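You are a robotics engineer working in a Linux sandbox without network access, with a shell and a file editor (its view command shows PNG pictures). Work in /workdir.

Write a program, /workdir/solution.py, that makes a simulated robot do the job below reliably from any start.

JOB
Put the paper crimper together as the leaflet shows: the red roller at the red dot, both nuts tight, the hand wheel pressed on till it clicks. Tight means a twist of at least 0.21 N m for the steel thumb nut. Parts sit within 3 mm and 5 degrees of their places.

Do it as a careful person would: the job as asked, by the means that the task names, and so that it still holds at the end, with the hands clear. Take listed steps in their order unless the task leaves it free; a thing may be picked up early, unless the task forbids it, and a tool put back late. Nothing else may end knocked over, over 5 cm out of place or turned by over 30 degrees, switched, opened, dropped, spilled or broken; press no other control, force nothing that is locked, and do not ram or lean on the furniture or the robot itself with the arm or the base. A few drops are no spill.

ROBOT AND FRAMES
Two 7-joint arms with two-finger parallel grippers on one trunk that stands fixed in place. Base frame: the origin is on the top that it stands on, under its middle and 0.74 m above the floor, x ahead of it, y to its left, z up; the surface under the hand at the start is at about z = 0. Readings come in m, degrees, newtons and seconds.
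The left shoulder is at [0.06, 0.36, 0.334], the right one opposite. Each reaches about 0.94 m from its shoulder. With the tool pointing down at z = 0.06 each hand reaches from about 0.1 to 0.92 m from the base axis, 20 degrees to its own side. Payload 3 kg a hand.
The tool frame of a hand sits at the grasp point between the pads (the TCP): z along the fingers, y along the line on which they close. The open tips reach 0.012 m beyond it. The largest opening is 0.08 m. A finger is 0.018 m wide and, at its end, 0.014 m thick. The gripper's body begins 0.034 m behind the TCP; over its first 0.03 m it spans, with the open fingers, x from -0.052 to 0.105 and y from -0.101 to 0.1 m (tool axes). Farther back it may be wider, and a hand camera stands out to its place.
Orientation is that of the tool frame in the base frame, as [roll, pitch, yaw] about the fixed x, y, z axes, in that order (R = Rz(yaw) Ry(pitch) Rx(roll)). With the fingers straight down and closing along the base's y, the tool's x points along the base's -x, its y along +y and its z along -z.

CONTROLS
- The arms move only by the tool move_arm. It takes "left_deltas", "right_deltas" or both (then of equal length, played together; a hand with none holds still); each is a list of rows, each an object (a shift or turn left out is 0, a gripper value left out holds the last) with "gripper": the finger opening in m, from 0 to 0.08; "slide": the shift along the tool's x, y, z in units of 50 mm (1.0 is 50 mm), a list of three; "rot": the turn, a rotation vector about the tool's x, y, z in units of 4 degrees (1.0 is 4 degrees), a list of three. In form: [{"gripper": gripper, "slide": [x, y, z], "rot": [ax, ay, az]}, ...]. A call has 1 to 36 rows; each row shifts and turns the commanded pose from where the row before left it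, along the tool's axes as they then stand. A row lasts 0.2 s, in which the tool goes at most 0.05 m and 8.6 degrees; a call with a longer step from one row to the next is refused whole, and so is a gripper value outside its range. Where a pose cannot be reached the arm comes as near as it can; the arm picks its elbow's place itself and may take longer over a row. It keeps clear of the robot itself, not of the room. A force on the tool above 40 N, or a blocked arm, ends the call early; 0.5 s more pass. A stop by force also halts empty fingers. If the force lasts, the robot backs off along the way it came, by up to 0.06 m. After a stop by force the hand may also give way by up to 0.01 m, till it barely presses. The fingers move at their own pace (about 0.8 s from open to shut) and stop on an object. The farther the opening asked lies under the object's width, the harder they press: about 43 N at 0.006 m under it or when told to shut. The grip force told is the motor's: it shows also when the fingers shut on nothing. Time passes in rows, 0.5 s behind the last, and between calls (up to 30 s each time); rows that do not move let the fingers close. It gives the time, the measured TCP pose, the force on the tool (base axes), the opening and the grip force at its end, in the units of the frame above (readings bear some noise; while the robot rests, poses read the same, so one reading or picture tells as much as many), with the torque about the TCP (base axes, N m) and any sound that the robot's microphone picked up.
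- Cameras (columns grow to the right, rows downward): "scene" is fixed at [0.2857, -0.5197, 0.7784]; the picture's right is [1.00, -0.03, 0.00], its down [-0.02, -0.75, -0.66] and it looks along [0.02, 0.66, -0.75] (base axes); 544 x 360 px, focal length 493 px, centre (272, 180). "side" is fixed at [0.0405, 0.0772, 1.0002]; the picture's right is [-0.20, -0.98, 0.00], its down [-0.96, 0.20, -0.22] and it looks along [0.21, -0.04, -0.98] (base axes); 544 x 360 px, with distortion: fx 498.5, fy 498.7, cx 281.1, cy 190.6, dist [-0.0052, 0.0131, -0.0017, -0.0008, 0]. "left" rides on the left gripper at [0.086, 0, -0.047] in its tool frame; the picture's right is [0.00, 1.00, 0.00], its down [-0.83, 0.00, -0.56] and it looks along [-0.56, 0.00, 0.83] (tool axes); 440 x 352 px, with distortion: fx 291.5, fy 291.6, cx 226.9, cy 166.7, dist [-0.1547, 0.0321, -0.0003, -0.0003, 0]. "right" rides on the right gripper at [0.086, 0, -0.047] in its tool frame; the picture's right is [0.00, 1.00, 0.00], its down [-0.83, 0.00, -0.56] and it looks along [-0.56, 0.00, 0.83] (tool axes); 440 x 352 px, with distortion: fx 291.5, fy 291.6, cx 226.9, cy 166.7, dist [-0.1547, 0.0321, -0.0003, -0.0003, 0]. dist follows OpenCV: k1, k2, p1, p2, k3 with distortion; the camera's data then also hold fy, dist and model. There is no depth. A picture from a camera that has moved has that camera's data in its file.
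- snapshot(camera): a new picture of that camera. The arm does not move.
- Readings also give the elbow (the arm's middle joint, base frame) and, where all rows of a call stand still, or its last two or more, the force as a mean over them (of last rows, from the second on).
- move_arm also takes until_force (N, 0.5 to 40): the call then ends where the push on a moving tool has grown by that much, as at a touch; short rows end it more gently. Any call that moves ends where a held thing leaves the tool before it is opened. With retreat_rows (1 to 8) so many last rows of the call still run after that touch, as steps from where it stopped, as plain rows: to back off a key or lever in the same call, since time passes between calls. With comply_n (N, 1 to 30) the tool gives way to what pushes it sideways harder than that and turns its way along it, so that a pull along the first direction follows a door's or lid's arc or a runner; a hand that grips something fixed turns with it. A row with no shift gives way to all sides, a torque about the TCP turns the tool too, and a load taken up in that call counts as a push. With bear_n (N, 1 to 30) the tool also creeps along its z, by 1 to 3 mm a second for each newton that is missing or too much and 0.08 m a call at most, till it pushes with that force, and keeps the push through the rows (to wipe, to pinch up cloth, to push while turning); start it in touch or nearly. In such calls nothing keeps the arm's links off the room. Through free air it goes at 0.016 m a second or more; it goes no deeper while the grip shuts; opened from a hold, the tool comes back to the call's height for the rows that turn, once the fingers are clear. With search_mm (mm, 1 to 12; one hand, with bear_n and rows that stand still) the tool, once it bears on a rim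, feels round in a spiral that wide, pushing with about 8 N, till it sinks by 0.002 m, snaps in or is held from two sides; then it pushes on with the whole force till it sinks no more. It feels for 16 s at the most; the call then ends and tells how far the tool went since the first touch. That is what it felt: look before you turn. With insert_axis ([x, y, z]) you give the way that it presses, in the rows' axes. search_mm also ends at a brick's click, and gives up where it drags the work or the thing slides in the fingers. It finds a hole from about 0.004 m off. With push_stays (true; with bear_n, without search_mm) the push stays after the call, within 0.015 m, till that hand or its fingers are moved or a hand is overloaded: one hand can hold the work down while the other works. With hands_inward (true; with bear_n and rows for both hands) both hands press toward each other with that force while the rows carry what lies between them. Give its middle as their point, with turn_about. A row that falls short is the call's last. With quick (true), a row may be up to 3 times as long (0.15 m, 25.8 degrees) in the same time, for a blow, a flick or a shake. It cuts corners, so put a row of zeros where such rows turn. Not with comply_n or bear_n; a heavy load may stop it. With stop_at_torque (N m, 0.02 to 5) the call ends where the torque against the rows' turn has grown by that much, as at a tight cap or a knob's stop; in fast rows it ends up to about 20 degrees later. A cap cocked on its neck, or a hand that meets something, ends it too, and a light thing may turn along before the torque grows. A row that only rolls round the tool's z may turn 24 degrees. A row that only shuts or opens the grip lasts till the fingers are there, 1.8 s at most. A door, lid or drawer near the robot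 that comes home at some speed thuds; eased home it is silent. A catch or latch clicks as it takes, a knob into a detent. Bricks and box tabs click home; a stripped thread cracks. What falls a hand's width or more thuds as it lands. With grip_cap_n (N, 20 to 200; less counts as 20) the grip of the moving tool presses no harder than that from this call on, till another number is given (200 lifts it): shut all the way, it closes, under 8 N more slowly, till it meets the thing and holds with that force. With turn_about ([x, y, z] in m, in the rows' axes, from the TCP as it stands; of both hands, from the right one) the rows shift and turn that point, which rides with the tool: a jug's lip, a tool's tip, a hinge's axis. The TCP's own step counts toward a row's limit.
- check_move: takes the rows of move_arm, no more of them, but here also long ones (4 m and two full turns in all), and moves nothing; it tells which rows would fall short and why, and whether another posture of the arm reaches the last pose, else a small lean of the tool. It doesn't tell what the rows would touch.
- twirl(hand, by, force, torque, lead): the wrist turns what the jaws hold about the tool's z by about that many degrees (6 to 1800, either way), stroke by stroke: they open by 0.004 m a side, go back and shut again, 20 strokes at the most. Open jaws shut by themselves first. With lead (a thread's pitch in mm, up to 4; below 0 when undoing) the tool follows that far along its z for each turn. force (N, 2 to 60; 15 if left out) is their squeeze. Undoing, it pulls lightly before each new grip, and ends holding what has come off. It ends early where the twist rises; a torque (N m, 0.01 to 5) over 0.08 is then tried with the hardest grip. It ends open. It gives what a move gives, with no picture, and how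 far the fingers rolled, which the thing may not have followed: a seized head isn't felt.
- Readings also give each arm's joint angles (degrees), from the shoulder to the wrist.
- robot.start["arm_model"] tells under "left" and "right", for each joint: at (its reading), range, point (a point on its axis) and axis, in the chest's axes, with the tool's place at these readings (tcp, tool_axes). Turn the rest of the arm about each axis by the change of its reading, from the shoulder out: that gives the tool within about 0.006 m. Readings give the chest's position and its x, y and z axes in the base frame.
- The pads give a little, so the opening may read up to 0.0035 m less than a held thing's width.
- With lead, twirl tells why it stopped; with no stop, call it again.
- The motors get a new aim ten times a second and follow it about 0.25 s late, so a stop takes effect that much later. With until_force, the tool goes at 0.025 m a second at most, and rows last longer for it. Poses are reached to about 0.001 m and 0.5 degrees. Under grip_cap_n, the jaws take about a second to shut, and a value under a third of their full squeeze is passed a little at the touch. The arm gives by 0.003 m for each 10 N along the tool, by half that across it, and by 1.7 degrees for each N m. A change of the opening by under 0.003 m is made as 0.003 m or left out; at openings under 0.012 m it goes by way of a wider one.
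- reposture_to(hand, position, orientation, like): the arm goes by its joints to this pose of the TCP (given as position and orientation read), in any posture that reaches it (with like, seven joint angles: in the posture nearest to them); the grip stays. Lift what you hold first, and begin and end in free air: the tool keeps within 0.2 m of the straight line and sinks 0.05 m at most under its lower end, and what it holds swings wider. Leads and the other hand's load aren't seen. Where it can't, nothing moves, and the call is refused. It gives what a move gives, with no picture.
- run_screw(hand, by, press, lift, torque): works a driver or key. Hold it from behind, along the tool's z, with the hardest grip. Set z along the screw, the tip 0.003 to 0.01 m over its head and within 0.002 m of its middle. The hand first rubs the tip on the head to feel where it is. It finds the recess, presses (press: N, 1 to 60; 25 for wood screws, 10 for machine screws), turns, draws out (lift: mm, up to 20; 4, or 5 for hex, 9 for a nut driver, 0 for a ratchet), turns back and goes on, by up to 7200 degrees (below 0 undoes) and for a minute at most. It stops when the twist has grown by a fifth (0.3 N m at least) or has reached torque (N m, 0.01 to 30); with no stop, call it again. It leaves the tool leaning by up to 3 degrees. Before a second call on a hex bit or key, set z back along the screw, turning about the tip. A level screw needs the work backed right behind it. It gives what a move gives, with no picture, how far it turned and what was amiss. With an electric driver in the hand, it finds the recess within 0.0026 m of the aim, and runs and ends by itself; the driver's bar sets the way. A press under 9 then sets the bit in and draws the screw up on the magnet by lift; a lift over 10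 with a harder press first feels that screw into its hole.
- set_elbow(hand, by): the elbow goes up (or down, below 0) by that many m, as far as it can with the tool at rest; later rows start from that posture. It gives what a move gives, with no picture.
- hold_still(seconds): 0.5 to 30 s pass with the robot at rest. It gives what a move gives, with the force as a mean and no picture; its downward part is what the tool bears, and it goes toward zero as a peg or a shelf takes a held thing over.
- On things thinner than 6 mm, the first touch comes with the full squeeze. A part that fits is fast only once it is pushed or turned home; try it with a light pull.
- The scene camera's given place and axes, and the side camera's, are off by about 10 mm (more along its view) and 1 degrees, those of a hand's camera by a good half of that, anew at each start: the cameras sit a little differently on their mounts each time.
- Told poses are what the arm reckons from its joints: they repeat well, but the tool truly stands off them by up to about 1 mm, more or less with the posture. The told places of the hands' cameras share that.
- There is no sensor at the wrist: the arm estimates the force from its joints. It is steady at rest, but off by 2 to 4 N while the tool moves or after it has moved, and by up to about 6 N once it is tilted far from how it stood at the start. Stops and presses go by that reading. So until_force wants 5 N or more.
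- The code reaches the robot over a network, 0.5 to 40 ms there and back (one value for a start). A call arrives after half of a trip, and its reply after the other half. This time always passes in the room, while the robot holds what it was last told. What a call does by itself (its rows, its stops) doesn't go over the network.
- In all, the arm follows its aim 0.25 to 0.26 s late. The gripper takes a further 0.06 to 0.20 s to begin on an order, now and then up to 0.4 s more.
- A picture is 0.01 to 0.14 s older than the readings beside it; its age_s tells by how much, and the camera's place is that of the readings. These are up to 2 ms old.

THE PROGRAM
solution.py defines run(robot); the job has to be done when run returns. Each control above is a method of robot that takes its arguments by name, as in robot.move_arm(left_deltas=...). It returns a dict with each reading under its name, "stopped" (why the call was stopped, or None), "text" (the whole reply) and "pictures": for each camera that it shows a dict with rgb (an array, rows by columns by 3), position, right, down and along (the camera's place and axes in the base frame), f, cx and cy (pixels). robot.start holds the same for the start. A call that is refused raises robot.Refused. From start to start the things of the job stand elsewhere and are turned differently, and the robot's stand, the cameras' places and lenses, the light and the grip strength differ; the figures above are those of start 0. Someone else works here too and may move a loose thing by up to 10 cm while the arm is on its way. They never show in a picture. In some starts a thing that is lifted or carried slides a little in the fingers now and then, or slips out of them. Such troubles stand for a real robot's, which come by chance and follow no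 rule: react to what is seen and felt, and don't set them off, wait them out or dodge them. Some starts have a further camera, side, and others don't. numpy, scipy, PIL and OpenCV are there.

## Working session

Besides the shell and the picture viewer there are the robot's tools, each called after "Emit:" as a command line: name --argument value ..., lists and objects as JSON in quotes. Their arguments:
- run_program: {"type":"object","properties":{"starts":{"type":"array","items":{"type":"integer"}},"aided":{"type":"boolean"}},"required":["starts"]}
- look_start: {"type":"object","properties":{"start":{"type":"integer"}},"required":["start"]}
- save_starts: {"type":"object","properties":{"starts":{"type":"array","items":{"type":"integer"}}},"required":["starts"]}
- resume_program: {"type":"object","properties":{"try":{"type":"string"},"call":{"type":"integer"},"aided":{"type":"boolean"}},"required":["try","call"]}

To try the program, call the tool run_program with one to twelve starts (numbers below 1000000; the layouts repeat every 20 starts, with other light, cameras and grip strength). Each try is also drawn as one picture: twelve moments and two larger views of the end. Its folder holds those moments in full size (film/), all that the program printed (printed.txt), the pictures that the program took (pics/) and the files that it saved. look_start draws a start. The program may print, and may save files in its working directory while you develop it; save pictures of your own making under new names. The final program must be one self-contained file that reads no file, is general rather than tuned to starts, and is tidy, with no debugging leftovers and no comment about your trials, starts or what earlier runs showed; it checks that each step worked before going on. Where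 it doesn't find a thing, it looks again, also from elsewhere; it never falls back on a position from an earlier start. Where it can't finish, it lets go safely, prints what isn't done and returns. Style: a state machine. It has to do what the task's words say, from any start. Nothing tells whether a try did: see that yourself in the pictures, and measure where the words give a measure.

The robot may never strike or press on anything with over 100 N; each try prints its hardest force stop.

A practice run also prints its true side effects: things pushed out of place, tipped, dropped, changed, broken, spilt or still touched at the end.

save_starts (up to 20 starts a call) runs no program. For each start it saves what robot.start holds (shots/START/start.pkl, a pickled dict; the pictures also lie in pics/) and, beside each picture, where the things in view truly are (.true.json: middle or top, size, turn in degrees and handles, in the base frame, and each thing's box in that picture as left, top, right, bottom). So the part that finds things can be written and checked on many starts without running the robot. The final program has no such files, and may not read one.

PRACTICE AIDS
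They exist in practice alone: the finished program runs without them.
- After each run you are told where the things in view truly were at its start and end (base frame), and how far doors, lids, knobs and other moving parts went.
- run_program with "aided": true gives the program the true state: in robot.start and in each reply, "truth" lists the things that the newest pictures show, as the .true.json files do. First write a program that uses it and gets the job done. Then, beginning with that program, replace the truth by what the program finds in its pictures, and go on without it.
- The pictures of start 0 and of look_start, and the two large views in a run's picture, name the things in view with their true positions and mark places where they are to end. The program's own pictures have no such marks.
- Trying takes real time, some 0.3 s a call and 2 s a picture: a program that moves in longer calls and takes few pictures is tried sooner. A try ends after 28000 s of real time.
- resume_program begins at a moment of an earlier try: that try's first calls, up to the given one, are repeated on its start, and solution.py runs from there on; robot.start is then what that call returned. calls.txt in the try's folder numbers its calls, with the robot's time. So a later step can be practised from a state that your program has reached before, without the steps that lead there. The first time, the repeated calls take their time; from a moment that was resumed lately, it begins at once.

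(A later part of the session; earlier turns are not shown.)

```bash
cd /workdir && cat src/00_head.py src/05_dims.py src/40_kin.py src/45_arm.py src/50_room.py
```

```text
"""Assembles the paper crimper that the leaflet shows."""

import itertools
import math
from dataclasses import dataclass, field, replace
from functools import cache, cached_property, reduce

import cv2
import numpy as np
from scipy import ndimage
from scipy.spatial import cKDTree
from scipy.spatial.distance import cdist
from scipy.spatial.transform import Rotation

MM = 0.001
X, Y, Z = np.eye(3)
DOWN = np.diag([-1.0, 1.0, -1.0])


def unit(v):
    return v / np.maximum(np.linalg.norm(v, axis=-1, keepdims=True), 1e-12)


def turn(rotvec):
    """The rotation matrix of a rotation vector in radians."""
    return cv2.Rodrigues(np.asarray(rotvec, float))[0]


def about(axis, degrees):
    return turn(np.asarray(axis) * math.radians(degrees))


def rotvec_of(R):
    cosine = (R.trace() - 1) / 2
    if cosine < -0.9:
        return Rotation.from_matrix(R).as_rotvec()
    skew = np.array([R[2, 1] - R[1, 2], R[0, 2] - R[2, 0], R[1, 0] - R[0, 1]]) / 2
    sine = math.hypot(*skew)
    return skew * (math.atan2(sine, cosine) / max(sine, 1e-12))


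def heading(degrees):
    return np.array([math.cos(math.radians(degrees)), math.sin(math.radians(degrees)), 0.0])


def bearing(v):
    return math.degrees(math.atan2(v[1], v[0]))


def wrap(degrees):
    return (degrees + 180.0) % 360.0 - 180.0


def roll_pitch_yaw(R):
    yaw = bearing(R[:, 0])
    rest = about(Z, -yaw) @ R
    return [bearing((rest[1, 1], -rest[1, 2])), bearing((rest[0, 0], -rest[2, 0])), yaw]


def angle_between(a, b):
    return math.degrees(math.acos(np.clip(unit(a) @ unit(b), -1.0, 1.0)))


def swing(a, b):
    """The shortest rotation that takes direction a to direction b."""
    return about(unit(np.cross(a, b)), angle_between(a, b))


def flat(v):
    """The distance in the table's plane."""
    return math.hypot(v[0], v[1])


def tool_axes(yaw, pitch=0.0):
    """Fingers down, the camera looking toward yaw; pitch raises its gaze."""
    return about(Z, yaw) @ about(Y, -pitch) @ DOWN


@dataclass
class Pose:
    p: np.ndarray
    R: np.ndarray

    def __matmul__(self, other):
        return Pose(self.p + self.R @ other.p, self.R @ other.R)

    def inverse(self):
        return Pose(-self.R.T @ self.p, self.R.T)

    def place(self, points):
        return self.p + np.asarray(points) @ self.R.T

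    def local(self, points):
        return (np.asarray(points) - self.p) @ self.R

    def shifted(self, by):
        return Pose(self.p + by, self.R)

    def toward(self, other, share):
        spin = rotvec_of(self.R.T @ other.R)
        return Pose(self.p + share * (other.p - self.p), self.R @ turn(share * spin))

    def apart(self, other):
        """The distance and the angle in degrees to another pose."""
        spin = rotvec_of(self.R.T @ other.R)
        return np.linalg.norm(other.p - self.p), math.degrees(np.linalg.norm(spin))

    @property
    def axis(self):
        return self.R[:, 2]


# ---------------------------------------------------------------- settings

AREA = ((0.09, 0.72), (-0.32, 0.54))    # where parts are looked for
KIT_REACH = 0.33                        # how far to the right of the base its own parts are laid out
NEAREST_WALLS = (0.65, 0.53)            # kept to until the walls have been seen
LEAFLET_LEAN = 36
FAINT = 0.025                           # the brightness step per pixel from which an edge counts
MOUNT_DOUBT = np.array([5 * MM, 5 * MM, 8 * MM, 0.015, 0.015, 0.015])
SUSPECTED, BELIEVED, SURE = 0.24, 0.38, 0.55    # how well the pictures bear a thing out
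CAMERA = np.array([0.086, 0.0, -0.047])
ROBOT_GAP = 20 * MM
TRAVEL_LEVEL = 0.175                    # above the finished crimper
OPEN_MIDDLE = np.array([0.38, 0.05, 0.0])
# Where room is short, a swing starts and ends so much higher, and so much nearer to the open middle.
DETOURS = ((0, 0), (0.04, 0), (0, 0.07), (0.04, 0.07), (0, 0.14), (0.09, 0), (0.09, 0.14), (0.15, 0.07), (0.22, 0.14))
SWIVELS = (0, 15, -15, 30, -30, 50, -50)
STRETCHED, FOLDED = 28, 145             # the bends of an elbow between which it is at ease
AWKWARD = 5.0                           # the cost from which a grasp is better avoided
DEAR = 16.0                             # the cost from which a plan is not used
NO_POINTS = np.zeros((0, 3))

# The place, the yaw and the elbow's swivel of a hand that is out of the way.
PARKING = {"left": ((0.36, 0.33, 0.62), -90, 15), "right": ((0.34, -0.42, 0.55), 0, 0)}
# The elbow's swivel, and x, y and yaw of the hand, for the pictures of the whole bench.
ROUNDS = {"left": (25, [(0.34, 0.36, 0), (0.34, 0.17, 0), (0.40, 0.33, -90), (0.46, 0.33, -170), (0.46, 0.15, -170)]),
          "right": (0, [(0.32, -0.15, 0), (0.32, 0.05, 0), (0.32, 0.20, 0), (0.34, 0.17, 90), (0.38, 0.0, 90),
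                        (0.38, -0.18, 90), (0.42, -0.12, 180), (0.42, 0.12, 180), (0.38, 0.12, 235)])}


# ---------------------------------------------------------------- the arms

# Balls that cover an arm, as (along the link, along its joint's axis, 0, radius):
# three behind the tool, seven back from the wrist, three at the elbow, eight from the shoulder.
LINKS = MM * np.array([(-160, 0, 0, 50), (-200, 0, 0, 50), (-250, 0, 0, 50),
                       (0, 0, 0, 55), (0, -75, 0, 58), (-60, -85, 0, 42), (-120, -75, 0, 45), (-180, -35, 0, 55),
                       (-250, 0, 0, 62), (-320, 0, 0, 62), (0, -55, 0, 62), (0, 0, 0, 62), (0, 55, 0, 62),
                       (100, 0, 0, 64), (170, 0, 0, 64), (240, 0, 0, 64), (0, -65, 0, 68), (0, 65, 0, 68),
                       (-100, 0, 0, 75), (-200, 0, 0, 70), (-300, 0, 0, 85)])


class Chain:
    """The joints of one arm: where its links are, and which angles reach a pose."""

    def __init__(self, model, chest):
        self.rest = np.array(model["at"], float)
        self.low, self.high = np.array(model["range"], float).T
        self.middle = (self.low + self.high) / 2
        self.points = chest.place(model["point"])
        self.axes = unit(np.array(model["axis"], float) @ chest.R.T)
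        self.tool = Pose(chest.place(model["tcp"]),
                         Rotation.from_matrix(chest.R @ np.array(model["tool_axes"]).T).as_matrix())
        self.lines = np.dstack([np.c_[self.points, np.ones(7)], np.c_[self.axes, np.zeros(7)]])
        self.twists = np.zeros((7, 4, 4))
        self.twists[:, :3] = np.dstack([np.cross(np.eye(3), self.axes[:, None]), np.cross(self.points, self.axes)])

    def forward(self, q):
        """The tool's pose, with a point on each joint's axis and that axis."""
        angles = np.radians(q - self.rest)[:, None, None]
        turns = np.eye(4) + np.sin(angles) * self.twists + (1 - np.cos(angles)) * (self.twists @ self.twists)
        frames = np.array(list(itertools.accumulate(turns, np.matmul)))[:, :3]
        lines = frames @ self.lines
        return Pose(frames[-1, :, 3], frames[-1, :, :3]) @ self.tool, lines[..., 0], lines[..., 1]

    def reach(self, q, goal, free=slice(None)):
        """The least change of the free joints that brings the tool to goal, or None."""
        q = np.array(q, float)
        for _ in range(12):
            tool, points, axes = self.forward(q)
            error = np.concatenate([goal.p - tool.p, rotvec_of(goal.R @ tool.R.T)])
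            if np.abs(error).max() < 3e-4:
                return q
            (a, b, c), (x, y, z) = axes.T, (tool.p - points).T
            J = np.array([b * z - c * y, c * x - a * z, a * y - b * x, a, b, c])[:, free]
            step = np.degrees(J.T @ np.linalg.solve(J @ J.T + 1e-4 * np.eye(6), error))
            q[free] += step * min(1.0, 25.0 / np.abs(step).max())
        return None

    def room_to_limits(self, q):
        return min((q - self.low).min(), (self.high - q).min())

    def follow(self, q, poses, margin):
        """The postures that go through some poses from q on, if all keep that margin to the joints' limits."""
        way = []
        for pose in poses:
            q = self.reach(q, pose)
            if q is None or self.room_to_limits(q) < margin:
                return None
            way.append(q)
        return way

    def posture(self, goal, swivel):
        """The elbow-up posture for goal with the third joint at swivel, or None."""
        shoulder = self.points[0]
        azimuth = bearing(goal.p - 0.2 * goal.axis - shoulder) * np.sign(self.axes[0, 2])
        q = np.array([azimuth - swivel, 0.0, swivel, 130.0, 0.0, 50.0, 0.0])
        tool, _, axes = self.forward(q)
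        q[6] = math.degrees(rotvec_of(swing(goal.axis, tool.axis) @ goal.R @ tool.R.T) @ axes[6])
        q = self.reach(q, goal, [0, 1, 3, 4, 5, 6])
        if q is not None:
            q[6] = self.middle[6] + wrap(q[6] - self.middle[6])
        return q

    def balls(self, q):
        """The tool's pose, and balls (x, y, z, radius) that cover the arm."""
        tool, points, axes = self.forward(q)
        shoulder, elbow, wrist = points[[0, 3, 5]]
        upper, along = axes[2] * np.sign(axes[2] @ (elbow - shoulder)), axes[4] * np.sign(axes[4] @ (wrist - elbow))
        balls = LINKS.copy()
        balls[:, :3] = (np.repeat([tool.p, wrist, elbow, shoulder], (3, 7, 3, 8), 0)
                        + LINKS[:, :1] * np.repeat([tool.axis, along, along, upper, Z], (3, 7, 3, 5, 3), 0)
                        + LINKS[:, 1:2] * np.repeat([axes[5], axes[3], axes[1]], (10, 3, 8), 0))
        return tool, balls


class Setback(Exception):
    """A step did not go as planned."""


class Arm:
    """One arm with its hand and its camera."""

    def __init__(self, robot, name):
        start = robot.start
        self.robot, self.name = robot, name
        self.chain = Chain(start["arm_model"][name],
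                           Pose(np.array(start["chest position"]), np.array(start["chest axes"]).T))
        self.mount = Mount()
        self.twin = None
        place, yaw, swivel = PARKING[name]
        self.parked = self.chain.posture(Pose(np.array(place), tool_axes(yaw)), swivel)
        self.parked_balls = self.chain.balls(self.parked)[1]
        self.home = self.chain.posture(Pose(np.array([0.36, place[1] / 3, 0.36]), DOWN), swivel)
        self.failed = []
        self.heard = ""
        self.take(start)

    def shuns(self, tool):
        """Whether the arm has failed at about this pose before."""
        return any(distance < 15 * MM and angle < 14 for distance, angle in map(tool.apart, self.failed))

    def take(self, reply, asked=None):
        """Notes the readings. The next rows start at the measured place, in the orientation last asked for."""
        self.tool = Pose(np.array(reply[f"{self.name}_position"]),
                         Rotation.from_euler("xyz", reply[f"{self.name}_orientation"], degrees=True).as_matrix())
        self.q = np.array(reply[f"{self.name}_joint angles"])
        self.opening = reply[f"{self.name}_gripper_width"]
        self.moment = np.array(reply[f"{self.name}_moment"])
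        self.stopped = reply.get("stopped")
        self.heard += str(reply.get("heard") or "")
        self.aim = Pose(self.tool.p, asked.R) if asked and asked.apart(self.tool)[1] < 1.0 else self.tool

    def rows(self, goal, stride, sweep=8.0):
        """The rows of a straight way to the goal."""
        distance, angle = self.aim.apart(goal)
        count = max(1, math.ceil(distance / stride), math.ceil(angle / sweep))
        way = [self.aim.toward(goal, i / count) for i in range(count + 1)]
        steps = [here.inverse() @ there for here, there in itertools.pairwise(way)]
        return [{"slide": (step.p / 0.05).tolist(), "rot": (np.degrees(rotvec_of(step.R)) / 4).tolist()}
                for step in steps]

    def play(self, rows, asked=None, **options):
        self.take(self.robot.move_arm(**{f"{self.name}_deltas": rows}, **options), asked)

    def feel(self, goal, stride, sweep=8.0, **options):
        """Goes toward the goal till something stops the hand; tells whether something did."""
        rows = self.rows(goal, stride, sweep)
        for first in range(0, len(rows), 34):
            self.play(rows[first:first + 34] + [{}] * (first + 34 >= len(rows)), goal, **options)
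            if self.stopped:
                return True
        return False

    def move(self, goal, stride=0.045, **options):
        """Goes to the goal, which must be free."""
        if self.feel(goal, stride, **options) or self.tool.apart(goal)[0] > 6 * MM:
            raise Setback(f"the {self.name} hand did not arrive ({self.stopped or 'it fell short'})")

    def grip(self, opening):
        self.play([{"gripper": float(np.clip(opening, 0.0, 0.08))}], self.aim, grip_cap_n=200)

    def twirl(self, turns, pitch, torque, opening):
        """Screws on what is between the jaws, then opens them and rolls the wrist back to where it was.

        Gives the turns made, and whether something stopped them.
        """
        wrist = self.q[6]
        reply = self.robot.twirl(hand=self.name, by=360 * turns, lead=pitch / MM, torque=torque)
        self.take(reply)
        self.grip(opening)
        roll = (wrist - self.q[6]) * np.sign(self.chain.axes[6] @ self.chain.tool.axis)
        count = 1 + int(abs(roll) / 15)
        self.play([{"rot": [0.0, 0.0, roll / count / 4]}] * count)
        return abs(reply.get("fingers rolled", 0.0)) / 360, bool(reply.get("stopped"))

    def swing_to(self, q, goal=None):
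        """Goes by the joints to a posture, or to the goal in the posture nearest to it; tells whether it got there.

        A swing that is too wide for the controller is made in halves.
        """
        goal = goal or self.chain.forward(q)[0]
        try:
            self.take(self.robot.reposture_to(hand=self.name, position=goal.p.tolist(),
                                              orientation=roll_pitch_yaw(goal.R), like=q.tolist()))
        except self.robot.Refused:
            half = (q - self.q) / 2
            return (np.abs(half).max() > 12 and self.swing_to(q - half)
                    and np.abs(q - self.q).max() < 1.5 * np.abs(half).max() and self.swing_to(q, goal))
        if self.stopped:
            raise Setback(f"the {self.name} arm was stopped on its way ({self.stopped})")
        return True

    def glide(self, goal):
        """Goes straight to the goal if the controller can follow all the way, and tells whether it can."""
        if self.aim.apart(goal)[0] > 3 * MM:
            if not self.can_reach(goal):
                return False
            self.move(goal)
        return True

    def look(self):
        picture = self.robot.snapshot(camera=self.name)["pictures"][self.name]
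        return View(picture, self.mount, self.tool, self.opening)

    def can_reach(self, goal):
        """Asks the controller whether the hand would get to the goal in a straight line."""
        reply = self.robot.check_move(**{f"{self.name}_deltas": self.rows(goal, 0.03)})
        return not any("fall short" in key for key in reply)


# ---------------------------------------------------------------- keeping clear

HAND = MM * np.array([((-24, -103, -65), (24, 103, -34)), ((-33, -103, -110), (33, 103, -65)),
                      ((-25, -106, -145), (25, 100, -100)), ((-45, -45, -210), (45, 45, -100)),
                      ((-53, -17, -80), (-24, 17, -38)), ((20, -6, -100), (80, 6, -60)),
                      ((66, -14, -78), (108, 14, -40))], float)
HAND_CORNERS = np.vstack([box_corners(box) for box in HAND])
TIP_CORNERS = box_corners(finger_boxes(0.0)[0])
STAND = np.array([(0, 0, 0.03, 0.075), (0, 0, 0.09, 0.085)] + [(0, 0, z, 0.03) for z in np.arange(0.18, 1.0, 0.04)])
OUTER_LINKS = 13
FAR = 20 * MM           # gaps are told up to this
VOXEL = 1.25 * MM


def box_gap(boxes, columns, radii=0.0):
    """The least distance between some boxes and some balls, whose middles are given as columns."""
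    beyond = np.maximum(np.maximum(boxes[:, 0, :, None] - columns, columns - boxes[:, 1, :, None]), 0)
    return (np.sqrt((beyond * beyond).sum(1)) - radii).min(initial=1.0)


@cache
def hand_field():
    """The distances to the hand on a grid around it, with the grid's first corner."""
    low, high = HAND_CORNERS.min(0) - FAR - VOXEL, HAND_CORNERS.max(0) + FAR + 2 * VOXEL
    ticks = np.ix_(*(np.arange(a, b, VOXEL, np.float32) for a, b in zip(low, high)))
    squares = (sum(np.float32(tick - tick.clip(a, b)) ** 2 for tick, a, b in zip(ticks, *box)) for box in HAND)
    return np.sqrt(reduce(np.minimum, squares)), low


def ball_gap(balls, others):
    return (cdist(balls[:, :3], others[:, :3]) - balls[:, 3:] - others[:, 3]).min()


def hand_to_balls(tool, balls):
    return box_gap(HAND, tool.local(balls[:, :3]).T, balls[:, 3])


def shortfall(room, least, ample):
    """A cost that is 0 with ample room, 3 with the least that will do, and endless below."""
    return math.inf if room < least else 3 * max(0.0, (ample - room) / (ample - least)) ** 2


def raised(tool, load, level):
    """The pose straight above tool at which hand and load are all above that level."""
    lowest = tool.place(np.vstack([HAND_CORNERS, TIP_CORNERS, load]))[:, 2].min()
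    return tool.shifted(max(0.0, level - lowest) * Z)


class Surroundings:
    """All that an arm must keep clear of: the table, the walls, things and the rest of the robot.

    The backdrop is the part of it that never changes.
    """

    def __init__(self, points, walls, backdrop=None):
        self.points, self.walls = points, walls
        self.backdrop = backdrop or self
        self.patches, self.hints = {}, {}

    @cached_property
    def tree(self):
        return cKDTree(self.points, balanced_tree=False, compact_nodes=False)

    def bounds_gap(self, points, radii=0.0):
        return min((points[:, 2] - radii).min(), ((self.walls - points[:, :2]).min(1) - radii).min())

    def patch(self, place, reach, thinning=1):
        """As columns, the points within reach of a place, and some more."""
        key = (reach, thinning, *(round(value / 0.02) for value in place.tolist()))
        if key not in self.patches:
            points = self.points[::thinning]
            near = cdist([0.02 * np.array(key[2:])], points)[0] < reach + FAR + 0.018
            self.patches[key] = np.ascontiguousarray(points[near].T)
        return self.patches[key]

    def finger_gap(self, tool, opening):
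        columns = self.patch(tool.p - 0.02 * tool.axis, round(opening / 2 + 0.04, 2))
        columns = tool.R.T @ columns - (tool.p @ tool.R)[:, None]
        return min(FAR, box_gap(finger_boxes(round(opening, 4)), columns.compress(abs(columns[0]) < 0.011 + FAR, 1)))

    def hand_gap(self, tool, thinning=1):
        distances, corner = hand_field()
        cells = tool.R.T / VOXEL @ self.patch(tool.p - 0.1 * tool.axis, 0.13, thinning)
        cells -= ((tool.p @ tool.R + corner) / VOXEL - 0.5)[:, None]
        gap = distances.take(np.ravel_multi_index(cells.astype(int), distances.shape, "clip")).min(initial=FAR)
        return gap if thinning > 1 else min(gap, self.bounds_gap(tool.place(HAND_CORNERS)))

    def load_gap(self, points):
        """The room around a thing that is carried."""
        return self.tree.query(points[::3], distance_upper_bound=0.05)[0].min(initial=1.0)

    def arm_gap(self, arm, q):
        """The room around an arm's links, and between that arm and the rest of the robot."""
        tool, balls = arm.chain.balls(q)
        links, own = balls[:OUTER_LINKS], balls[OUTER_LINKS:]
        twin = arm.twin.parked_balls
        to_robot = min(ball_gap(links, STAND), ball_gap(links, twin), hand_to_balls(tool, twin))
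        return min((self.tree.query(links[:, :3], distance_upper_bound=0.1)[0] - links[:, 3]).min(),
                   self.bounds_gap(links[:, :3], links[:, 3]), (to_robot - ROBOT_GAP) / 2,
                   ball_gap(links[:5], own), hand_to_balls(tool, own), hand_to_balls(tool, STAND) - 4 * MM)

    def posture(self, arm, tool, swivel, least=4 * MM):
        """The cost of a pose for an arm that has to rise from there, and its joint angles."""
        chain, q = arm.chain, arm.chain.posture(tool, swivel)
        if q is None or q[3] < STRETCHED or chain.room_to_limits(q) < 3:
            return math.inf, None
        rise = np.clip(TRAVEL_LEVEL + 2 * DRIVE.half - tool.p[2], 0.0, TRAVEL_LEVEL)
        shares = (0, 0.4, 0.7, 1) if q[3] > FOLDED else (0, 1)
        way = chain.follow(q, [tool.shifted(share * rise * Z) for share in shares], 1.5)
        if way is None:
            return math.inf, None
        strain = abs(swivel) / 150 + max(0, 60 - q[3]) / 40 + max(0, abs(q[6] - chain.middle[6]) - 100) / 80
        return (strain + shortfall(min(self.arm_gap(arm, step) for step in way), least, 30 * MM)
                + shortfall(min(map(chain.room_to_limits, way)), 1.5, 20)), q

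    def hint(self, arm, tool):
        """A hopeful guess of that cost and the best swivel, the same for all poses near this one."""
        key = (arm.name, *(round(value) for value in (tool.p / 0.025).tolist() + (tool.axis * 7).tolist()))
        hints = self.backdrop.hints
        if key not in hints:
            sample = Pose(0.025 * np.array(key[1:4]), swing(-Z, np.array(key[4:], float)) @ DOWN)
            hints[key] = (math.inf, 0)
            for swivel in SWIVELS:
                if abs(swivel) / 150 < hints[key][0]:
                    hints[key] = min(hints[key], (self.backdrop.posture(arm, sample, swivel, -8 * MM)[0], swivel))
        return hints[key]
```

```bash
cd /workdir && cat src/55_plan.py src/60_travel.py
```

```text
# ---------------------------------------------------------------- choosing a grasp

# Where a round part may be held: the height and the radius of a band in mm, and a cost.
BANDS = {BUSH: [(3.5, 10.4, 0), (1, 10.4, 1)], NUT: [(3.5, 13.7, 0), (1, 13.7, 1)], WHEEL: [(7.5, 25.5, 0), (4, 25.5, 1)],
         SLEEVE: [(33, 8.8, 0), (23, 8.8, 0.5)],
         DRIVE: [(44, 4, 0), (19, 15, 1), (7, 15, 1.3)], IDLER: [(46, 4, 0), (26, 15, 1), (14, 15, 1.3)]}
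# Where between the pads it may lie: how far toward the tips and how far across them in mm, and a cost.
SPOTS = [(depth, aside, depth / 15 + abs(aside) / 4 + (depth > 9) * 0.5)
         for depth in (3, 6, 8.5, 10.5) for aside in (0, -3.5, 3.5)]
SLIGHT = 0.15           # a gain in cost that is not worth a search


@dataclass
class Hold:
    """A way to hold a thing: its pose in the tool frame, and those of its poses on the bench that look alike.

    The shutting fingers draw it to their middle by sway, and may then stand off its width by play.
    """

    pose: Pose
    width: float
    starts: "Goals"
    cost: float
    sway: float = 0.0
    play: float = 3 * MM


class Goals:
    """Poses that a thing may have, each given with a cost."""

    def __init__(self, pairs):
        self.poses = [pose for pose, _ in pairs]
        self.costs = np.array([cost for _, cost in pairs])
        self.heights = np.array([pose.p[2] for pose in self.poses])
        self.ups = np.array([pose.R[2] for pose in self.poses]).reshape(-1, 3)

    def candidates(self, hold, around, sway=0.0):
        """Those of the poses at which the hand stays off the table, cheapest first; a leaning hand costs."""
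        grasp = hold.pose.shifted(sway * Y).inverse()
        room = self.heights + np.minimum((self.ups @ grasp.place(TIP_CORNERS).T).min(1) - 1.2 * MM,
                                         (self.ups @ grasp.place(HAND_CORNERS).T).min(1) - 2.5 * MM)
        costs = self.costs + np.degrees(np.arccos(np.clip(-self.ups @ grasp.axis, -1, 1))) / 45
        return [Candidate(self.poses[i], grasp, hold.width + 2 * abs(sway), around, costs[i])
                for i in np.argsort(costs.round(3), kind="stable") if room[i] > 0]


@dataclass
class Candidate:
    """A thing's pose and the hand's pose in its frame. The room around them is worked out when asked for."""

    thing: Pose
    grasp: Pose
    width: float
    around: Surroundings
    cost: float

    @cached_property
    def tool(self):
        return self.thing @ self.grasp

    @cached_property
    def fingers(self):
        """The cost of opening the fingers here, and how far they are best opened."""
        options = []
        for cost, gap in ((0.0, 7 * MM), (0.4, 4 * MM), (1.2, 2 * MM)):
            opening = min(max(self.width + 2 * gap, 14 * MM), 0.08)
            options.append((cost + shortfall(self.around.finger_gap(self.tool, opening), 1.2 * MM, 5 * MM) / 2, opening))
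            if options[-1][0] < 0.4:
                break
        return min(options)

    @cached_property
    def crowding(self):
        """The cost of what is near the hand and its fingers."""
        if self.around.hand_gap(self.tool, thinning=13) < 2.5 * MM:
            return math.inf
        cost = shortfall(self.around.hand_gap(self.tool), 2.5 * MM, 14 * MM)
        return cost + self.fingers[0] if cost < math.inf else cost

    @cached_property
    def open_above(self):
        tools = (self.tool.shifted(rise * Z) for rise in (0.01, 0.03, 0.055, 0.085, 0.12))
        return all(self.around.hand_gap(tool) > 2 * MM and self.around.finger_gap(tool, self.fingers[1]) > MM
                   for tool in tools)


@dataclass
class Stance:
    """An arm with a thing in a certain pose: how far its hand opens there, its joint angles and their cost."""

    thing: Pose
    tool: Pose
    opening: float
    q: np.ndarray
    cost: float


@dataclass
class Plan:
    """How one arm takes a thing and where it puts it."""

    thing: Thing
    arm: Arm
    hold: Hold
    pick: Stance
    put: Stance
    cost: float


def upright(thing):
    return thing.tilt < 3


def around_the_axis(place, tilt=0.0, step=10, cost=0.0):
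    """The poses at a place that lean by tilt, toward all sides, each with that cost."""
    return [(Pose(place, about(Z, yaw) @ about(Y, tilt)), cost) for yaw in range(0, 360, step)]


def plate_holds(thing):
    """The ways to hold the plate across its width, with the fingertips just over its underside."""
    starts = Goals([(Pose(thing.pose.p, thing.pose.R @ about(Z, yaw)), 0.0) for yaw in (0, 180)])
    holds = []
    for along, pitch in itertools.product(range(-65, 66, 13), range(-40, 25, 5)):
        R = tool_axes(0, pitch)
        height = 1.5 * MM - thing.shape.half - (TIP_CORNERS @ R[2]).min()
        holds.append(Hold(Pose(np.array([along * MM, 0, height]), R).inverse(), 2 * thing.shape.boxes[0, 1, 1],
                          starts, abs(along) / 40 + abs(pitch) / 30))
    return holds


def round_holds(thing):
    """The ways to hold a round part square to its axis."""
    shape, pose = thing.shape, thing.pose
    if abs(pose.axis[2]) > 0.998:
        tilt = round(thing.tilt / 180) * 180
        leans = [(tilt, Goals(around_the_axis(pose.p, tilt)))]
    else:
        ends = [pose.axis, -pose.axis] if shape in (SLEEVE, IDLER) and thing.tilt > 60 else [pose.axis]
        leans = [(side * angle_between(axis, Z), bearing(side * axis)) for axis in ends for side in (1, -1)]
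        leans = [(lean, Goals([(Pose(pose.p, about(Z, yaw) @ about(Y, lean)), 0.0)])) for lean, yaw in leans]
    holds = []
    for pitch, (lean, starts) in itertools.product(range(-64, 33, 8 if upright(thing) else 4), leans):
        R = tool_axes(0, pitch).T @ about(Y, lean)
        holds += [Hold(Pose((depth * Z + aside * X - height * R[:, 2]) * MM, R), 2 * radius * MM, starts, extra + cost)
                  for (height, radius, extra), (depth, aside, cost) in itertools.product(BANDS[shape], SPOTS)
                  if radius > 5 or abs(wrap(lean + pitch)) < 20]
    return holds


def square_holds(thing):
    """The ways to hold a thing so that its pose in the hand is known."""
    return round_holds(thing) if thing.shape.is_round else plate_holds(thing)


def straight_holds(thing):
    """The square holds that have the thing's axis on the tool's."""
    return [hold for hold in square_holds(thing) if hold.pose.axis[2] < -0.999 and abs(hold.pose.p[0]) < MM]


def rough_holds(thing):
    """The ways to get hold of a thing that is hemmed in; it may shift as the fingers shut."""
    shape, holds = thing.shape, []
    start = Pose(thing.pose.p, about(Z, bearing(thing.pose.axis)) @ about(Y, thing.tilt))
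    starts = Goals([(start, 0.0)])
    if shape in (DRIVE, IDLER) and abs(thing.tilt - 90) < 10:
        _, _, bottom, top, _ = shape.rounds[1]
        for pitch, side in itertools.product(range(-30, 21, 10), (90, -90)):
            R = tool_axes(bearing(start.axis) + side, pitch).T @ start.R
            holds.append(Hold(Pose(18 * MM * Z - (bottom + top) / 2 * R[:, 2], R), top - bottom, starts, 1.0))
    if shape.is_small and abs(start.axis[2]) < 0.998:
        for pitch, yaw in itertools.product(range(-40, 21, 10), range(0, 360, 10)):
            R = tool_axes(yaw, pitch).T @ start.R
            across = shape.skin @ R[1]
            middle = (across.max() + across.min()) / 2
            holds += [Hold(Pose((depth * Z + aside * X) * MM - middle * Y, R), np.ptp(across), starts, cost, play=9 * MM)
                      for depth, aside, cost in SPOTS]
    elif not (shape.is_round and upright(thing)):
        holds += [replace(hold, cost=hold.cost + 1, sway=side * min(0.02, 0.035 - hold.width / 2))
                  for hold in square_holds(thing) if hold.cost < 2 for side in (1, -1)]
    return holds


def best_stance(arm, candidates, limit=math.inf):
    """The cheapest of the candidates that the arm reaches and can rise from, if it costs under limit."""
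    best = None
    for option in candidates:
        if option.cost >= limit:
            break
        cost = option.cost + option.crowding
        if cost >= limit:
            continue
        guess, swivel = option.around.hint(arm, option.tool)
        if cost + guess >= limit or arm.shuns(option.tool) or not option.open_above:
            continue
        effort, q = option.around.posture(arm, option.tool, swivel)
        if cost + effort < limit:
            best, limit = Stance(option.thing, option.tool, option.fingers[1], q, cost + effort), cost + effort - SLIGHT
    return best


def plan_move(thing, holds, goals, arms, around, limit=DEAR, enough=0.0):
    """The best plan to take a thing and bring it to one of the goals, or None; arms maps each arm to a cost.

    With goals None, only the taking is planned. The search ends with the first plan that is good enough.
    """
    options = []
    for hold in holds if goals is None or goals.poses else ():
        picks = hold.starts.candidates(hold, around, hold.sway) if hold.cost < limit else []
        puts = goals.candidates(hold, around) if goals and picks else []
        if picks and (puts or not goals):
            options.append((hold.cost + picks[0].cost + (puts[0].cost if goals else 0.0), hold, picks, puts))
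    best = None
    for least, hold, picks, puts in sorted(options, key=lambda option: option[0]):
        if least >= limit or best and limit < least + enough:
            break
        if box_gap(HAND, hold.pose.place(thing.shape.skin).T) < 3 * MM:
            continue
        if hold.sway:
            picks = [pick for pick in picks if around.load_gap(thing.skin - hold.sway * pick.tool.R[:, 1]) > 2 * MM]
        for arm, extra in arms.items():
            pick = best_stance(arm, picks, limit - extra - hold.cost - (puts[0].cost if goals else 0.0))
            if pick is None:
                continue
            cost = hold.cost + extra + pick.cost
            put = best_stance(arm, puts, limit - cost)
            if put or not goals:
                best = Plan(thing, arm, hold, pick, put, cost + (put.cost if put else 0.0))
                limit = best.cost - SLIGHT
    return best


# ---------------------------------------------------------------- travelling

def room_at(arm, q, load, around):
    """The least room around the arm, its hand and its load in a posture."""
    tool = arm.chain.forward(q)[0]
    return min(around.hand_gap(tool), around.finger_gap(tool, arm.opening), around.load_gap(tool.place(load)),
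               2 * around.arm_gap(arm, q) + 8 * MM)


def way_is_clear(arm, postures, load, around, room):
    """Whether straight joint motions through these postures have that room, or as much as at the two ends."""
    gaps = [room_at(arm, q, load, around) for start, end in itertools.pairwise(postures)
            for q in np.linspace(start, end, 2 + round(np.abs(end - start).max() / 7))]
    return min(gaps) >= min(room, gaps[0] - 2 * MM, gaps[-1] - 2 * MM)


def way_out(tool, load, extra, inward):
    """Three poses: over tool at the travelling level, higher by extra, and then further in toward the open middle."""
    high = raised(tool, load, TRAVEL_LEVEL + extra)
    across = (OPEN_MIDDLE - tool.p) * (1, 1, 0)
    return [raised(tool, load, TRAVEL_LEVEL), high, high.shifted(min(inward, flat(across)) * unit(across))]


def travel(arm, goal, q, around, load=NO_POINTS):
    """Rises, and swings over the bench to above the goal, whose joint angles are q."""
    for room, homes, (extra, inward) in itertools.product((12 * MM, 5 * MM), ([], [arm.home]), DETOURS):
        out, back = way_out(arm.aim, load, extra, inward), way_out(goal, load, extra, inward)
        leaving, coming = arm.chain.follow(arm.q, out, -20), arm.chain.follow(q, back, 0)
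        if not (leaving and coming and way_is_clear(arm, leaving + homes + coming[::-1], load, around, room)):
            continue
        if not (arm.glide(out[1]) and arm.glide(out[2])):
            continue
        if np.abs(arm.q - leaving[-1]).max() > 8 and not way_is_clear(arm, [arm.q, *homes, coming[-1]], load, around, room):
            continue
        if all(map(arm.swing_to, homes)) and arm.swing_to(coming[-1], back[2]) and arm.glide(back[1]):
            return
    arm.failed.append(goal)
    raise Setback(f"the {arm.name} arm finds no clear way")


def descend(arm, stance, height):
    """Comes straight down to that height over a stance, if the controller can follow all the way."""
    if not arm.can_reach(stance.tool):
        arm.failed.append(stance.tool)
        raise Setback(f"the {arm.name} arm cannot get down there")
    if arm.tool.p[2] > stance.tool.p[2] + height:
        arm.move(stance.tool.shifted(height * Z), 0.03)
```

```bash
cd /workdir && cat src/70_bench.py src/75_errands.py
```

```text
# ---------------------------------------------------------------- what is known of the bench

@dataclass(frozen=True)
class Seat:
    """The place of a part in the crimper: x along the base and the height of its middle, in mm.

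    A part that has to be fastened first comes to rest higher by slack.
    """

    label: str
    shape: Shape
    x: float
    height: float
    slack: float = 0.0


# The leaflet's steps in their order; within a step the order is free.
STEPS = [[Seat("lower bush", BUSH, x, 19) for x in (-15.5, 15.5)],
         [Seat("red roller", DRIVE, -15.5, 69)],
         [Seat("idle roller", IDLER, 15.5, 62)],
         [Seat("sleeve", SLEEVE, x, 58) for x in (-66, 66)],
         [Seat("plate", PLATE, 0, 103)],
         [Seat("upper bush", BUSH, x, 109) for x in (-15.5, 15.5)],
         [Seat("thumb nut", NUT, x, 117, 7.3) for x in (-66, 66)],
         [Seat("hand wheel", WHEEL, -15.5, 132.9, 1.2)]]
SEATS = [seat for step in STEPS for seat in step]


def level_gaps(points, others):
    """For each point the distance to the nearest of the others, seen from above."""
    return cKDTree(others[:, :2]).query(points[:, :2])[0]


class Bench:
    """The things on the bench, as far as the pictures have shown them."""

    def __init__(self):
        self.things = []
        self.base = None
        self.dot_seen = False
        self.clutter = NO_POINTS
        self.walls = np.array(NEAREST_WALLS)
        self.backdrop = None
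        self.refuted = []

    def others(self, *left_out):
        return [thing for thing in self.things if thing not in left_out]

    def loose(self, shape=None):
        return [thing for thing in self.things if thing.shape in KIT and not thing.fixed and shape in (None, thing.shape)]

    def around(self, things=None):
        skins = [thing.skin for thing in (self.things if things is None else things)]
        return Surroundings(np.vstack([self.clutter, *skins]), self.walls, self.backdrop)

    def seated(self, seat):
        """The part as it is to sit in the crimper."""
        place = self.base.pose.place(seat.x * MM * X) * (1, 1, 0) + seat.height * MM * Z
        return Thing(seat.shape, Pose(place, self.base.pose.R), fixed=True, score=1.0)

    def occupant(self, seat):
        place = self.seated(seat).pose.p
        return next((thing for thing in self.things if thing.fixed and thing.shape is seat.shape
                     and np.linalg.norm(thing.pose.p - place) < 0.01), None)

    def open_seats(self):
        """The seats that are still empty in the first step that has any."""
        return next(filter(None, ([seat for seat in step if not self.occupant(seat)] for step in STEPS)), [])

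    def learn(self, views):
        """Finds what stands fast, and from that how the cameras sit. Tells whether the base was found."""
        mounts = list(dict.fromkeys(view.mount for view in views))
        for mount in mounts:
            mount.grey = np.median([view.table_colour() for view in views if view.mount is mount], axis=0)
        bases = guess_slabs(views, BASE)
        slabs = bases + guess_slabs(views, PLATE, bases) + guess_slabs(views, BLOCK, (), 2)
        for mount in mounts:
            trial = [replace(slab) for slab in slabs]
            fit(trial, [on_floor(slab) for slab in trial], [view for view in views if view.mount is mount], trial,
                (12, 8, 5, 3, 2, 1.5, 1, 1), mount)
        fit(trial, [on_floor(slab) for slab in trial], views, trial)
        for slab in trial:
            slab.score = agreement(slab, views, trial)
        if not bases or trial[0].score < BELIEVED:
            return False
        self.base = replace(trial[0], fixed=True)
        self.things = [self.base] + [slab for slab in trial[1:] if slab.score > BELIEVED]
        leaflet = find_leaflet(views, self.base, self.things)
        self.things.append(leaflet)
        self.walls = np.array([leaflet.skin[:, 0].max() + 5 * MM, find_wall(views, self.things)])
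        self.backdrop = Surroundings(leaflet.skin, self.walls)
        return True

    def check(self, views):
        """Fits the loose things that the pictures show, and forgets those that are gone. Gives these."""
        gone = []
        for thing in [thing for thing in self.things if not thing.fixed]:
            others = self.others(thing)
            clear = [view for view in views if shown(thing, view, others)]
            if not clear:
                continue
            trial, clear = replace(thing), best_views(thing, clear, others, 5)
            fit([trial], [on_floor(trial)], clear, others)
            score = likeness(trial, clear, others)
            if score < SUSPECTED / 2 or max(score, agreement(trial, clear, others)) < 0.9 * SUSPECTED:
                gone.append(thing)
            elif len(clear) > 2:
                thing.pose = trial.pose
        self.things = self.others(*gone)
        return [thing for thing in gone if thing.believed]

    def check_crimper(self, views):
        """Forgets the seated parts that have left their seats, and takes in those that have fallen into theirs.

        Of these, one that has to be fastened or may sit askew counts as loose.
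        """
        for thing in filter(None, map(self.occupant, SEATS)):
            clear = [view for view in views if shown(thing, view, self.things)]
            if len(clear) > 2 and seating(thing, clear, self.things) < SUSPECTED / 2:
                self.things.remove(thing)
        for seat in self.open_seats():
            part = self.seated(seat)
            part.pose = part.pose.shifted(seat.slack * MM * Z)
            part.score = seating(part, views, self.things)
            part.fixed = not seat.slack and (part.score > SURE or not part.shape.is_small)
            if part.score > BELIEVED and self.missing(part.shape) and not overlaps(part, self.loose()):
                self.things.append(part)

    def missing(self, shape):
        return {BLOCK: 2, **KIT}[shape] - sum(thing.shape is shape and thing.believed for thing in self.things)

    def complete(self, views):
        """Looks for the red dot and for the parts that are not known yet, or only suspected."""
        self.things = [thing for thing in self.things if thing.fixed or thing.believed]
        for shape in filter(self.missing, (BLOCK, *KIT)):
            refuted = [other.pose.p for other in self.refuted if other.shape is shape]
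            found = [thing for thing in find_parts(views, shape, self.things, self.missing(shape) + len(refuted))
                     if thing.score > SURE or all(flat(place - thing.pose.p) > 0.012 for place in refuted)]
            self.things += found[:self.missing(shape)]
        for sleeve in self.loose(SLEEVE):
            peg = replace(resting(PEG, sleeve.pose.p, sleeve.foot), fixed=True)
            if upright(sleeve) and sleeve.foot > 0.02 and not overlaps_peg(peg, self.things):
                self.things.append(peg)
        self.look_for_dot(views)

    def refute(self, things):
        """Forgets some things, and takes nothing at their places for such a part again unless it is sure."""
        self.things = self.others(*things)
        self.refuted += things

    def look_for_dot(self, views):
        side = None if self.dot_seen else find_dot(views, self.base, self.things)
        if side == 1:
            self.base.pose = Pose(self.base.pose.p, self.base.pose.R @ about(Z, 180))
        self.dot_seen = self.dot_seen or side is not None

    def resting_on(self, thing):
        """The loose parts that lie on the thing."""
        return [other for other in self.loose() if other is not thing and other.foot > thing.pose.p[2]
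                and level_gaps(other.skin, thing.skin).min() < 3 * MM]

    def blocking(self, seat):
        """The loose parts that are in the way of a seat's part."""
        part = self.seated(seat)
        return [other for other in self.loose()
                if other.top > part.foot and level_gaps(other.skin, part.skin).min() < 2 * MM]

    def free_places(self, thing, count=8):
        """Some places on the bare table with much room around them, neither at the crimper nor far off."""
        places = GRID[::6, ::6].reshape(-1, 3)
        taken = np.vstack([self.clutter, *[other.skin for other in self.others(thing)]])
        room = np.minimum(level_gaps(places, taken), (self.walls - places[:, :2]).min(1) - 0.1)
        room = np.minimum(room, np.minimum(level_gaps(places, self.base.skin) - 0.04, places[:, 0] - 0.14))
        room[np.linalg.norm(places - self.base.pose.p, axis=1) > 0.33] = 0.0
        worth = np.minimum(room, 0.08) - 0.08 * np.linalg.norm(places - thing.pose.p, axis=1)
        worth[room < np.linalg.norm(thing.shape.skin[:, :2], axis=1).max() + 0.012] = -np.inf
        chosen = []
        while len(chosen) < count and worth.max() > -np.inf:
            chosen.append(places[worth.argmax()])
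            worth[np.linalg.norm(places - chosen[-1], axis=1) < 0.08] = -np.inf
        return chosen

    def free_holes(self, roller):
        """The mouths of the parts blocks' empty holes; for a roller that stands, those well away from it."""
        blocks = [thing for thing in self.things if thing.shape is BLOCK]
        taken = np.vstack([other.skin for other in self.others(roller, *blocks)])
        mouths = (block.pose.place((x, y, BLOCK.half)) for block in blocks for x, y, _ in BLOCK.holes)
        return [mouth for mouth in mouths if level_gaps(mouth[None], taken)[0] > roller.shape.radius + 5 * MM
                and not (upright(roller) and flat(mouth - roller.pose.p) < 0.1)]


def overlaps_peg(peg, things):
    return any(thing.shape is PEG and flat(thing.pose.p - peg.pose.p) < 0.01 for thing in things)


def seating(thing, views, others):
    """From 0 to 1: how well the pictures show the thing at its pose, within what a seat allows."""
    trial, views = replace(thing), best_views(thing, views, others, 5)
    others = [other for other in others if other is not thing]
    fit([trial], [freedom(np.eye(3) * 1.5 * MM, [X, Y])], views, others)
    return likeness(trial, views, others) if trial.pose.apart(thing.pose)[0] < 3 * MM else 0.0


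def sag(thing, view):
    """How far a held thing has slid down in the fingers, by the picture of that hand's camera."""
    drops, across = np.arange(-2, 12, 0.5) * MM, view.tool.R[:, 1]
    match = [max(agreement(replace(thing, pose=thing.pose.shifted(aside * MM * across - drop * Z)), [view])
                 for aside in (-0.5, 0, 0.5)) for drop in drops]
    return drops[np.argmax(match)] if max(match) > np.median(match) + 0.08 else 0.0


# ---------------------------------------------------------------- deciding what to do next

@dataclass
class Errand:
    """A plan with its purpose: to bring a part to a seat or, without one, to lay it down elsewhere."""

    plan: Plan
    seat: Seat = None


def seat_goals(bench, seat):
    pose = bench.seated(seat).pose.shifted(seat.slack * MM * Z)
    if seat.shape.is_round:
        return around_the_axis(pose.p)
    return [(Pose(pose.p, pose.R @ about(Z, yaw)), 0.0) for yaw in (0, 180)]


def table_goals(bench, thing, tilts):
    """The poses on the free places of the table with one of the tilts; each of these has a cost.

    A roller stands much more safely with its shaft in a hole of a parts block.
    """
    goals, places = [], bench.free_places(thing)
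    for tilt, cost in tilts:
        if thing.shape in (DRIVE, IDLER) and tilt < 3:
            for mouth in bench.free_holes(thing):
                goals += around_the_axis(mouth + (thing.shape.half - SHAFT) * Z, 0.0, 15, cost)
            cost += AWKWARD
        for (rank, place), side in itertools.product(enumerate(places), (1, -1) if tilt % 180 else (1,)):
            goals += around_the_axis(resting(thing.shape, place, 0.0, tilt).pose.p, side * tilt, 45, cost + 0.15 * rank)
    return goals


def settled(shape, pose):
    """A part as it comes to lie when it is let go on the table in a pose."""
    tilt = angle_between(pose.axis, Z)
    if not shape.is_small:
        return Thing(shape, pose)
    return resting(shape, pose.p, 0.0, min(shape.tilts, key=lambda rest: abs(rest - tilt)), bearing(pose.axis))


def plan_seating(bench, thing, seats, arms, things, limit=DEAR):
    """The errand that brings a part straight to one of the seats among these things, or None."""
    seats = [seat for seat in seats if not set(bench.blocking(seat)) & set(things)]
    if not seats or set(bench.resting_on(thing)) & set(things):
        return None
    if not upright(thing) and (thing.shape.is_small or thing.shape is IDLER):
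        return None
    holds = straight_holds(thing) if thing.shape is NUT else square_holds(thing)
    goals = Goals([goal for seat in seats for goal in seat_goals(bench, seat)])
    plan = plan_move(thing, holds, goals, arms, bench.around(things), limit, enough=1.5)
    return plan and Errand(plan, min(seats, key=lambda seat: flat(bench.seated(seat).pose.p - plan.put.thing.p)))


def turning_tilts(thing):
    """The tilts at which to let go of a part so that it comes to lie nearer to upright, each with a cost."""
    if upright(thing) or not thing.shape.is_round:
        return []
    if not thing.shape.is_small:
        return [(0, 0.0)]
    if thing.tilt < 120:
        return [(0, 0.0), (7, 0.3), (14, 0.8), (21, 2.5)]
    return [(90, 0.0), (97, 0.2), (103, 0.8)] + ([] if thing.shape is WHEEL else [(110, 2.0)])


def outlook(bench, thing, arms, things):
    """What the next move of a part will cost: turning it, or else seating it."""
    if tilts := turning_tilts(thing):
        holds, goals = square_holds(thing), table_goals(bench, thing, tilts)
    else:
        holds = straight_holds(thing) if thing.shape is NUT else square_holds(thing)
        goals = [goal for seat in SEATS if seat.shape is thing.shape and not bench.occupant(seat)
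                 for goal in seat_goals(bench, seat)]
    plan = plan_move(thing, holds, Goals(goals), dict.fromkeys(arms, 0.0), bench.around(things), enough=2.5)
    return plan.cost if plan else DEAR


def plan_laying(bench, thing, arms, things, tries=6):
    """The errand that lays a part on a free place, as near to upright as the hand can turn it, or None.

    Of some tries, that one is taken which is cheapest together with the move after it.
    """
    if set(bench.resting_on(thing)) & set(things):
        return None
    around, as_it_lies = bench.around(things), [(0 if upright(thing) else thing.tilt, 0.0)]
    for family, tilts in ((square_holds, turning_tilts(thing)), (square_holds, as_it_lies), (rough_holds, as_it_lies)):
        holds, goals, best = family(thing), table_goals(bench, thing, tilts), (math.inf, None)
        for _ in range(tries):
            plan = plan_move(thing, holds, Goals(goals), arms, around, enough=2.5)
            if plan is None:
                break
            then = settled(thing.shape, plan.put.thing)
            cost = outlook(bench, then, arms, things) if tries > 1 else 0.0
            best = min(best, (plan.cost + cost, plan), key=lambda pair: pair[0])
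            if cost < AWKWARD:
                break
            goals = [(pose, cost) for pose, cost in goals
                     if flat(pose.p - then.pose.p) > MM or not upright(then) and (pose.axis * then.pose.axis)[:2].sum() < 0.2]
        if best[1]:
            return Errand(best[1])
    return None


def grasp_cost(bench, thing, arms, things):
    """What it costs to take a part from among these things."""
    plan = plan_move(thing, square_holds(thing), None, dict.fromkeys(arms, 0.0), bench.around(things), 2 * AWKWARD, 2.0)
    return plan.cost if plan else 2 * AWKWARD


def later_trouble(bench, thing, seats, arms):
    """What it will cost to take a part once these seats are filled, if that is more than it does now."""
    if level_gaps(thing.skin, bench.base.skin).min() > 0.11:
        return 0.0
    standing = bench.others(*bench.loose())
    later = grasp_cost(bench, thing, arms, standing + [bench.seated(seat) for seat in seats])
    return later if later > AWKWARD / 2 and grasp_cost(bench, thing, arms, standing) < later - 1 else 0.0


def plan_clearing(bench, places, is_freed, arms, *spared):
    """The errand that lays aside a loose part near the places without which is_freed holds, or None."""
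    def distance(other):
        return level_gaps(other.skin, np.array(places)).min()

    near = sorted((other for other in bench.loose() if other not in spared and distance(other) < 0.15), key=distance)
    if not near or not is_freed(bench.others(*spared, *near)):
        return None
    culprits = (other for other in near if is_freed(bench.others(*spared, other)))
    return first(plan_laying(bench, other, arms, bench.others(other)) for other in itertools.chain(culprits, near))


def plan_rescue(bench, thing, arms):
    """The errand that lays a part aside or, where that cannot be done yet, one that is in its way."""
    return (plan_laying(bench, thing, arms, bench.others(thing))
            or plan_clearing(bench, [thing.pose.p], lambda things: plan_laying(bench, thing, arms, things, 1), arms, thing))


def first(results):
    return next(filter(None, results), None)


def next_errand(bench, seats, arms):
    """What brings the present step on, or None. Parts that the step would shut in are taken out first."""
    parts = bench.loose(seats[0].shape)
    errand = first(plan_rescue(bench, thing, arms) for thing in bench.loose()
                   if thing not in parts and later_trouble(bench, thing, seats, arms) > AWKWARD)
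    if errand:
        return errand
    urgency, limit = dict.fromkeys(parts, 0.0), math.inf
    if len(parts) > len(seats):
        urgency = {thing: later_trouble(bench, thing, SEATS[:7], arms) + 5 * (thing.foot > 5 * MM) for thing in parts}
    for thing in sorted(parts, key=lambda part: -urgency[part]):
        if better := plan_seating(bench, thing, seats, arms, bench.others(thing), min(DEAR, limit + urgency[thing])):
            errand, limit = better, better.plan.cost - urgency[thing] - 1.0
    places = [bench.seated(seat).pose.p for seat in seats]
    return (errand
            or first(plan_clearing(bench, [thing.pose.p, *places],
                                   lambda things: plan_seating(bench, thing, seats, arms, things), arms, thing)
                     for thing in parts)
            or first(plan_rescue(bench, thing, arms) for thing in sorted(parts, key=lambda part: part.tilt)))


def viewpoints(bench, thing, arm, count=3):
    """Stances from which the arm's camera sees the thing from near and from different sides."""
    around, others, points = bench.around(), bench.others(thing), thing.skin[::5]
    options = []
    for yaw in range(0, 360, 30):
        tools = [Pose(thing.pose.p * (1, 1, 0) + (thing.top + rise) * Z - 0.2 * rise * heading(yaw), tool_axes(yaw))
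                 for rise in (0.08, 0.12, 0.17)]
        candidates = [Candidate(thing.pose, thing.pose.inverse() @ tool, arm.opening, around,
                                rank / 2 + 8 * behind(points, tool.place(CAMERA), others, thing).mean())
                      for rank, tool in enumerate(tools)
                      if min(around.hand_gap(tool), around.finger_gap(tool, arm.opening)) > 0.015]
        options += filter(None, [best_stance(arm, sorted(candidates, key=lambda option: option.cost), 8.0)])
    chosen = []
    for stance in sorted(options, key=lambda stance: stance.cost):
        if all(stance.tool.apart(other.tool)[1] > 80 for other in chosen):
            chosen.append(stance)
    return sorted(chosen[:count], key=lambda stance: stance.q[6])
```

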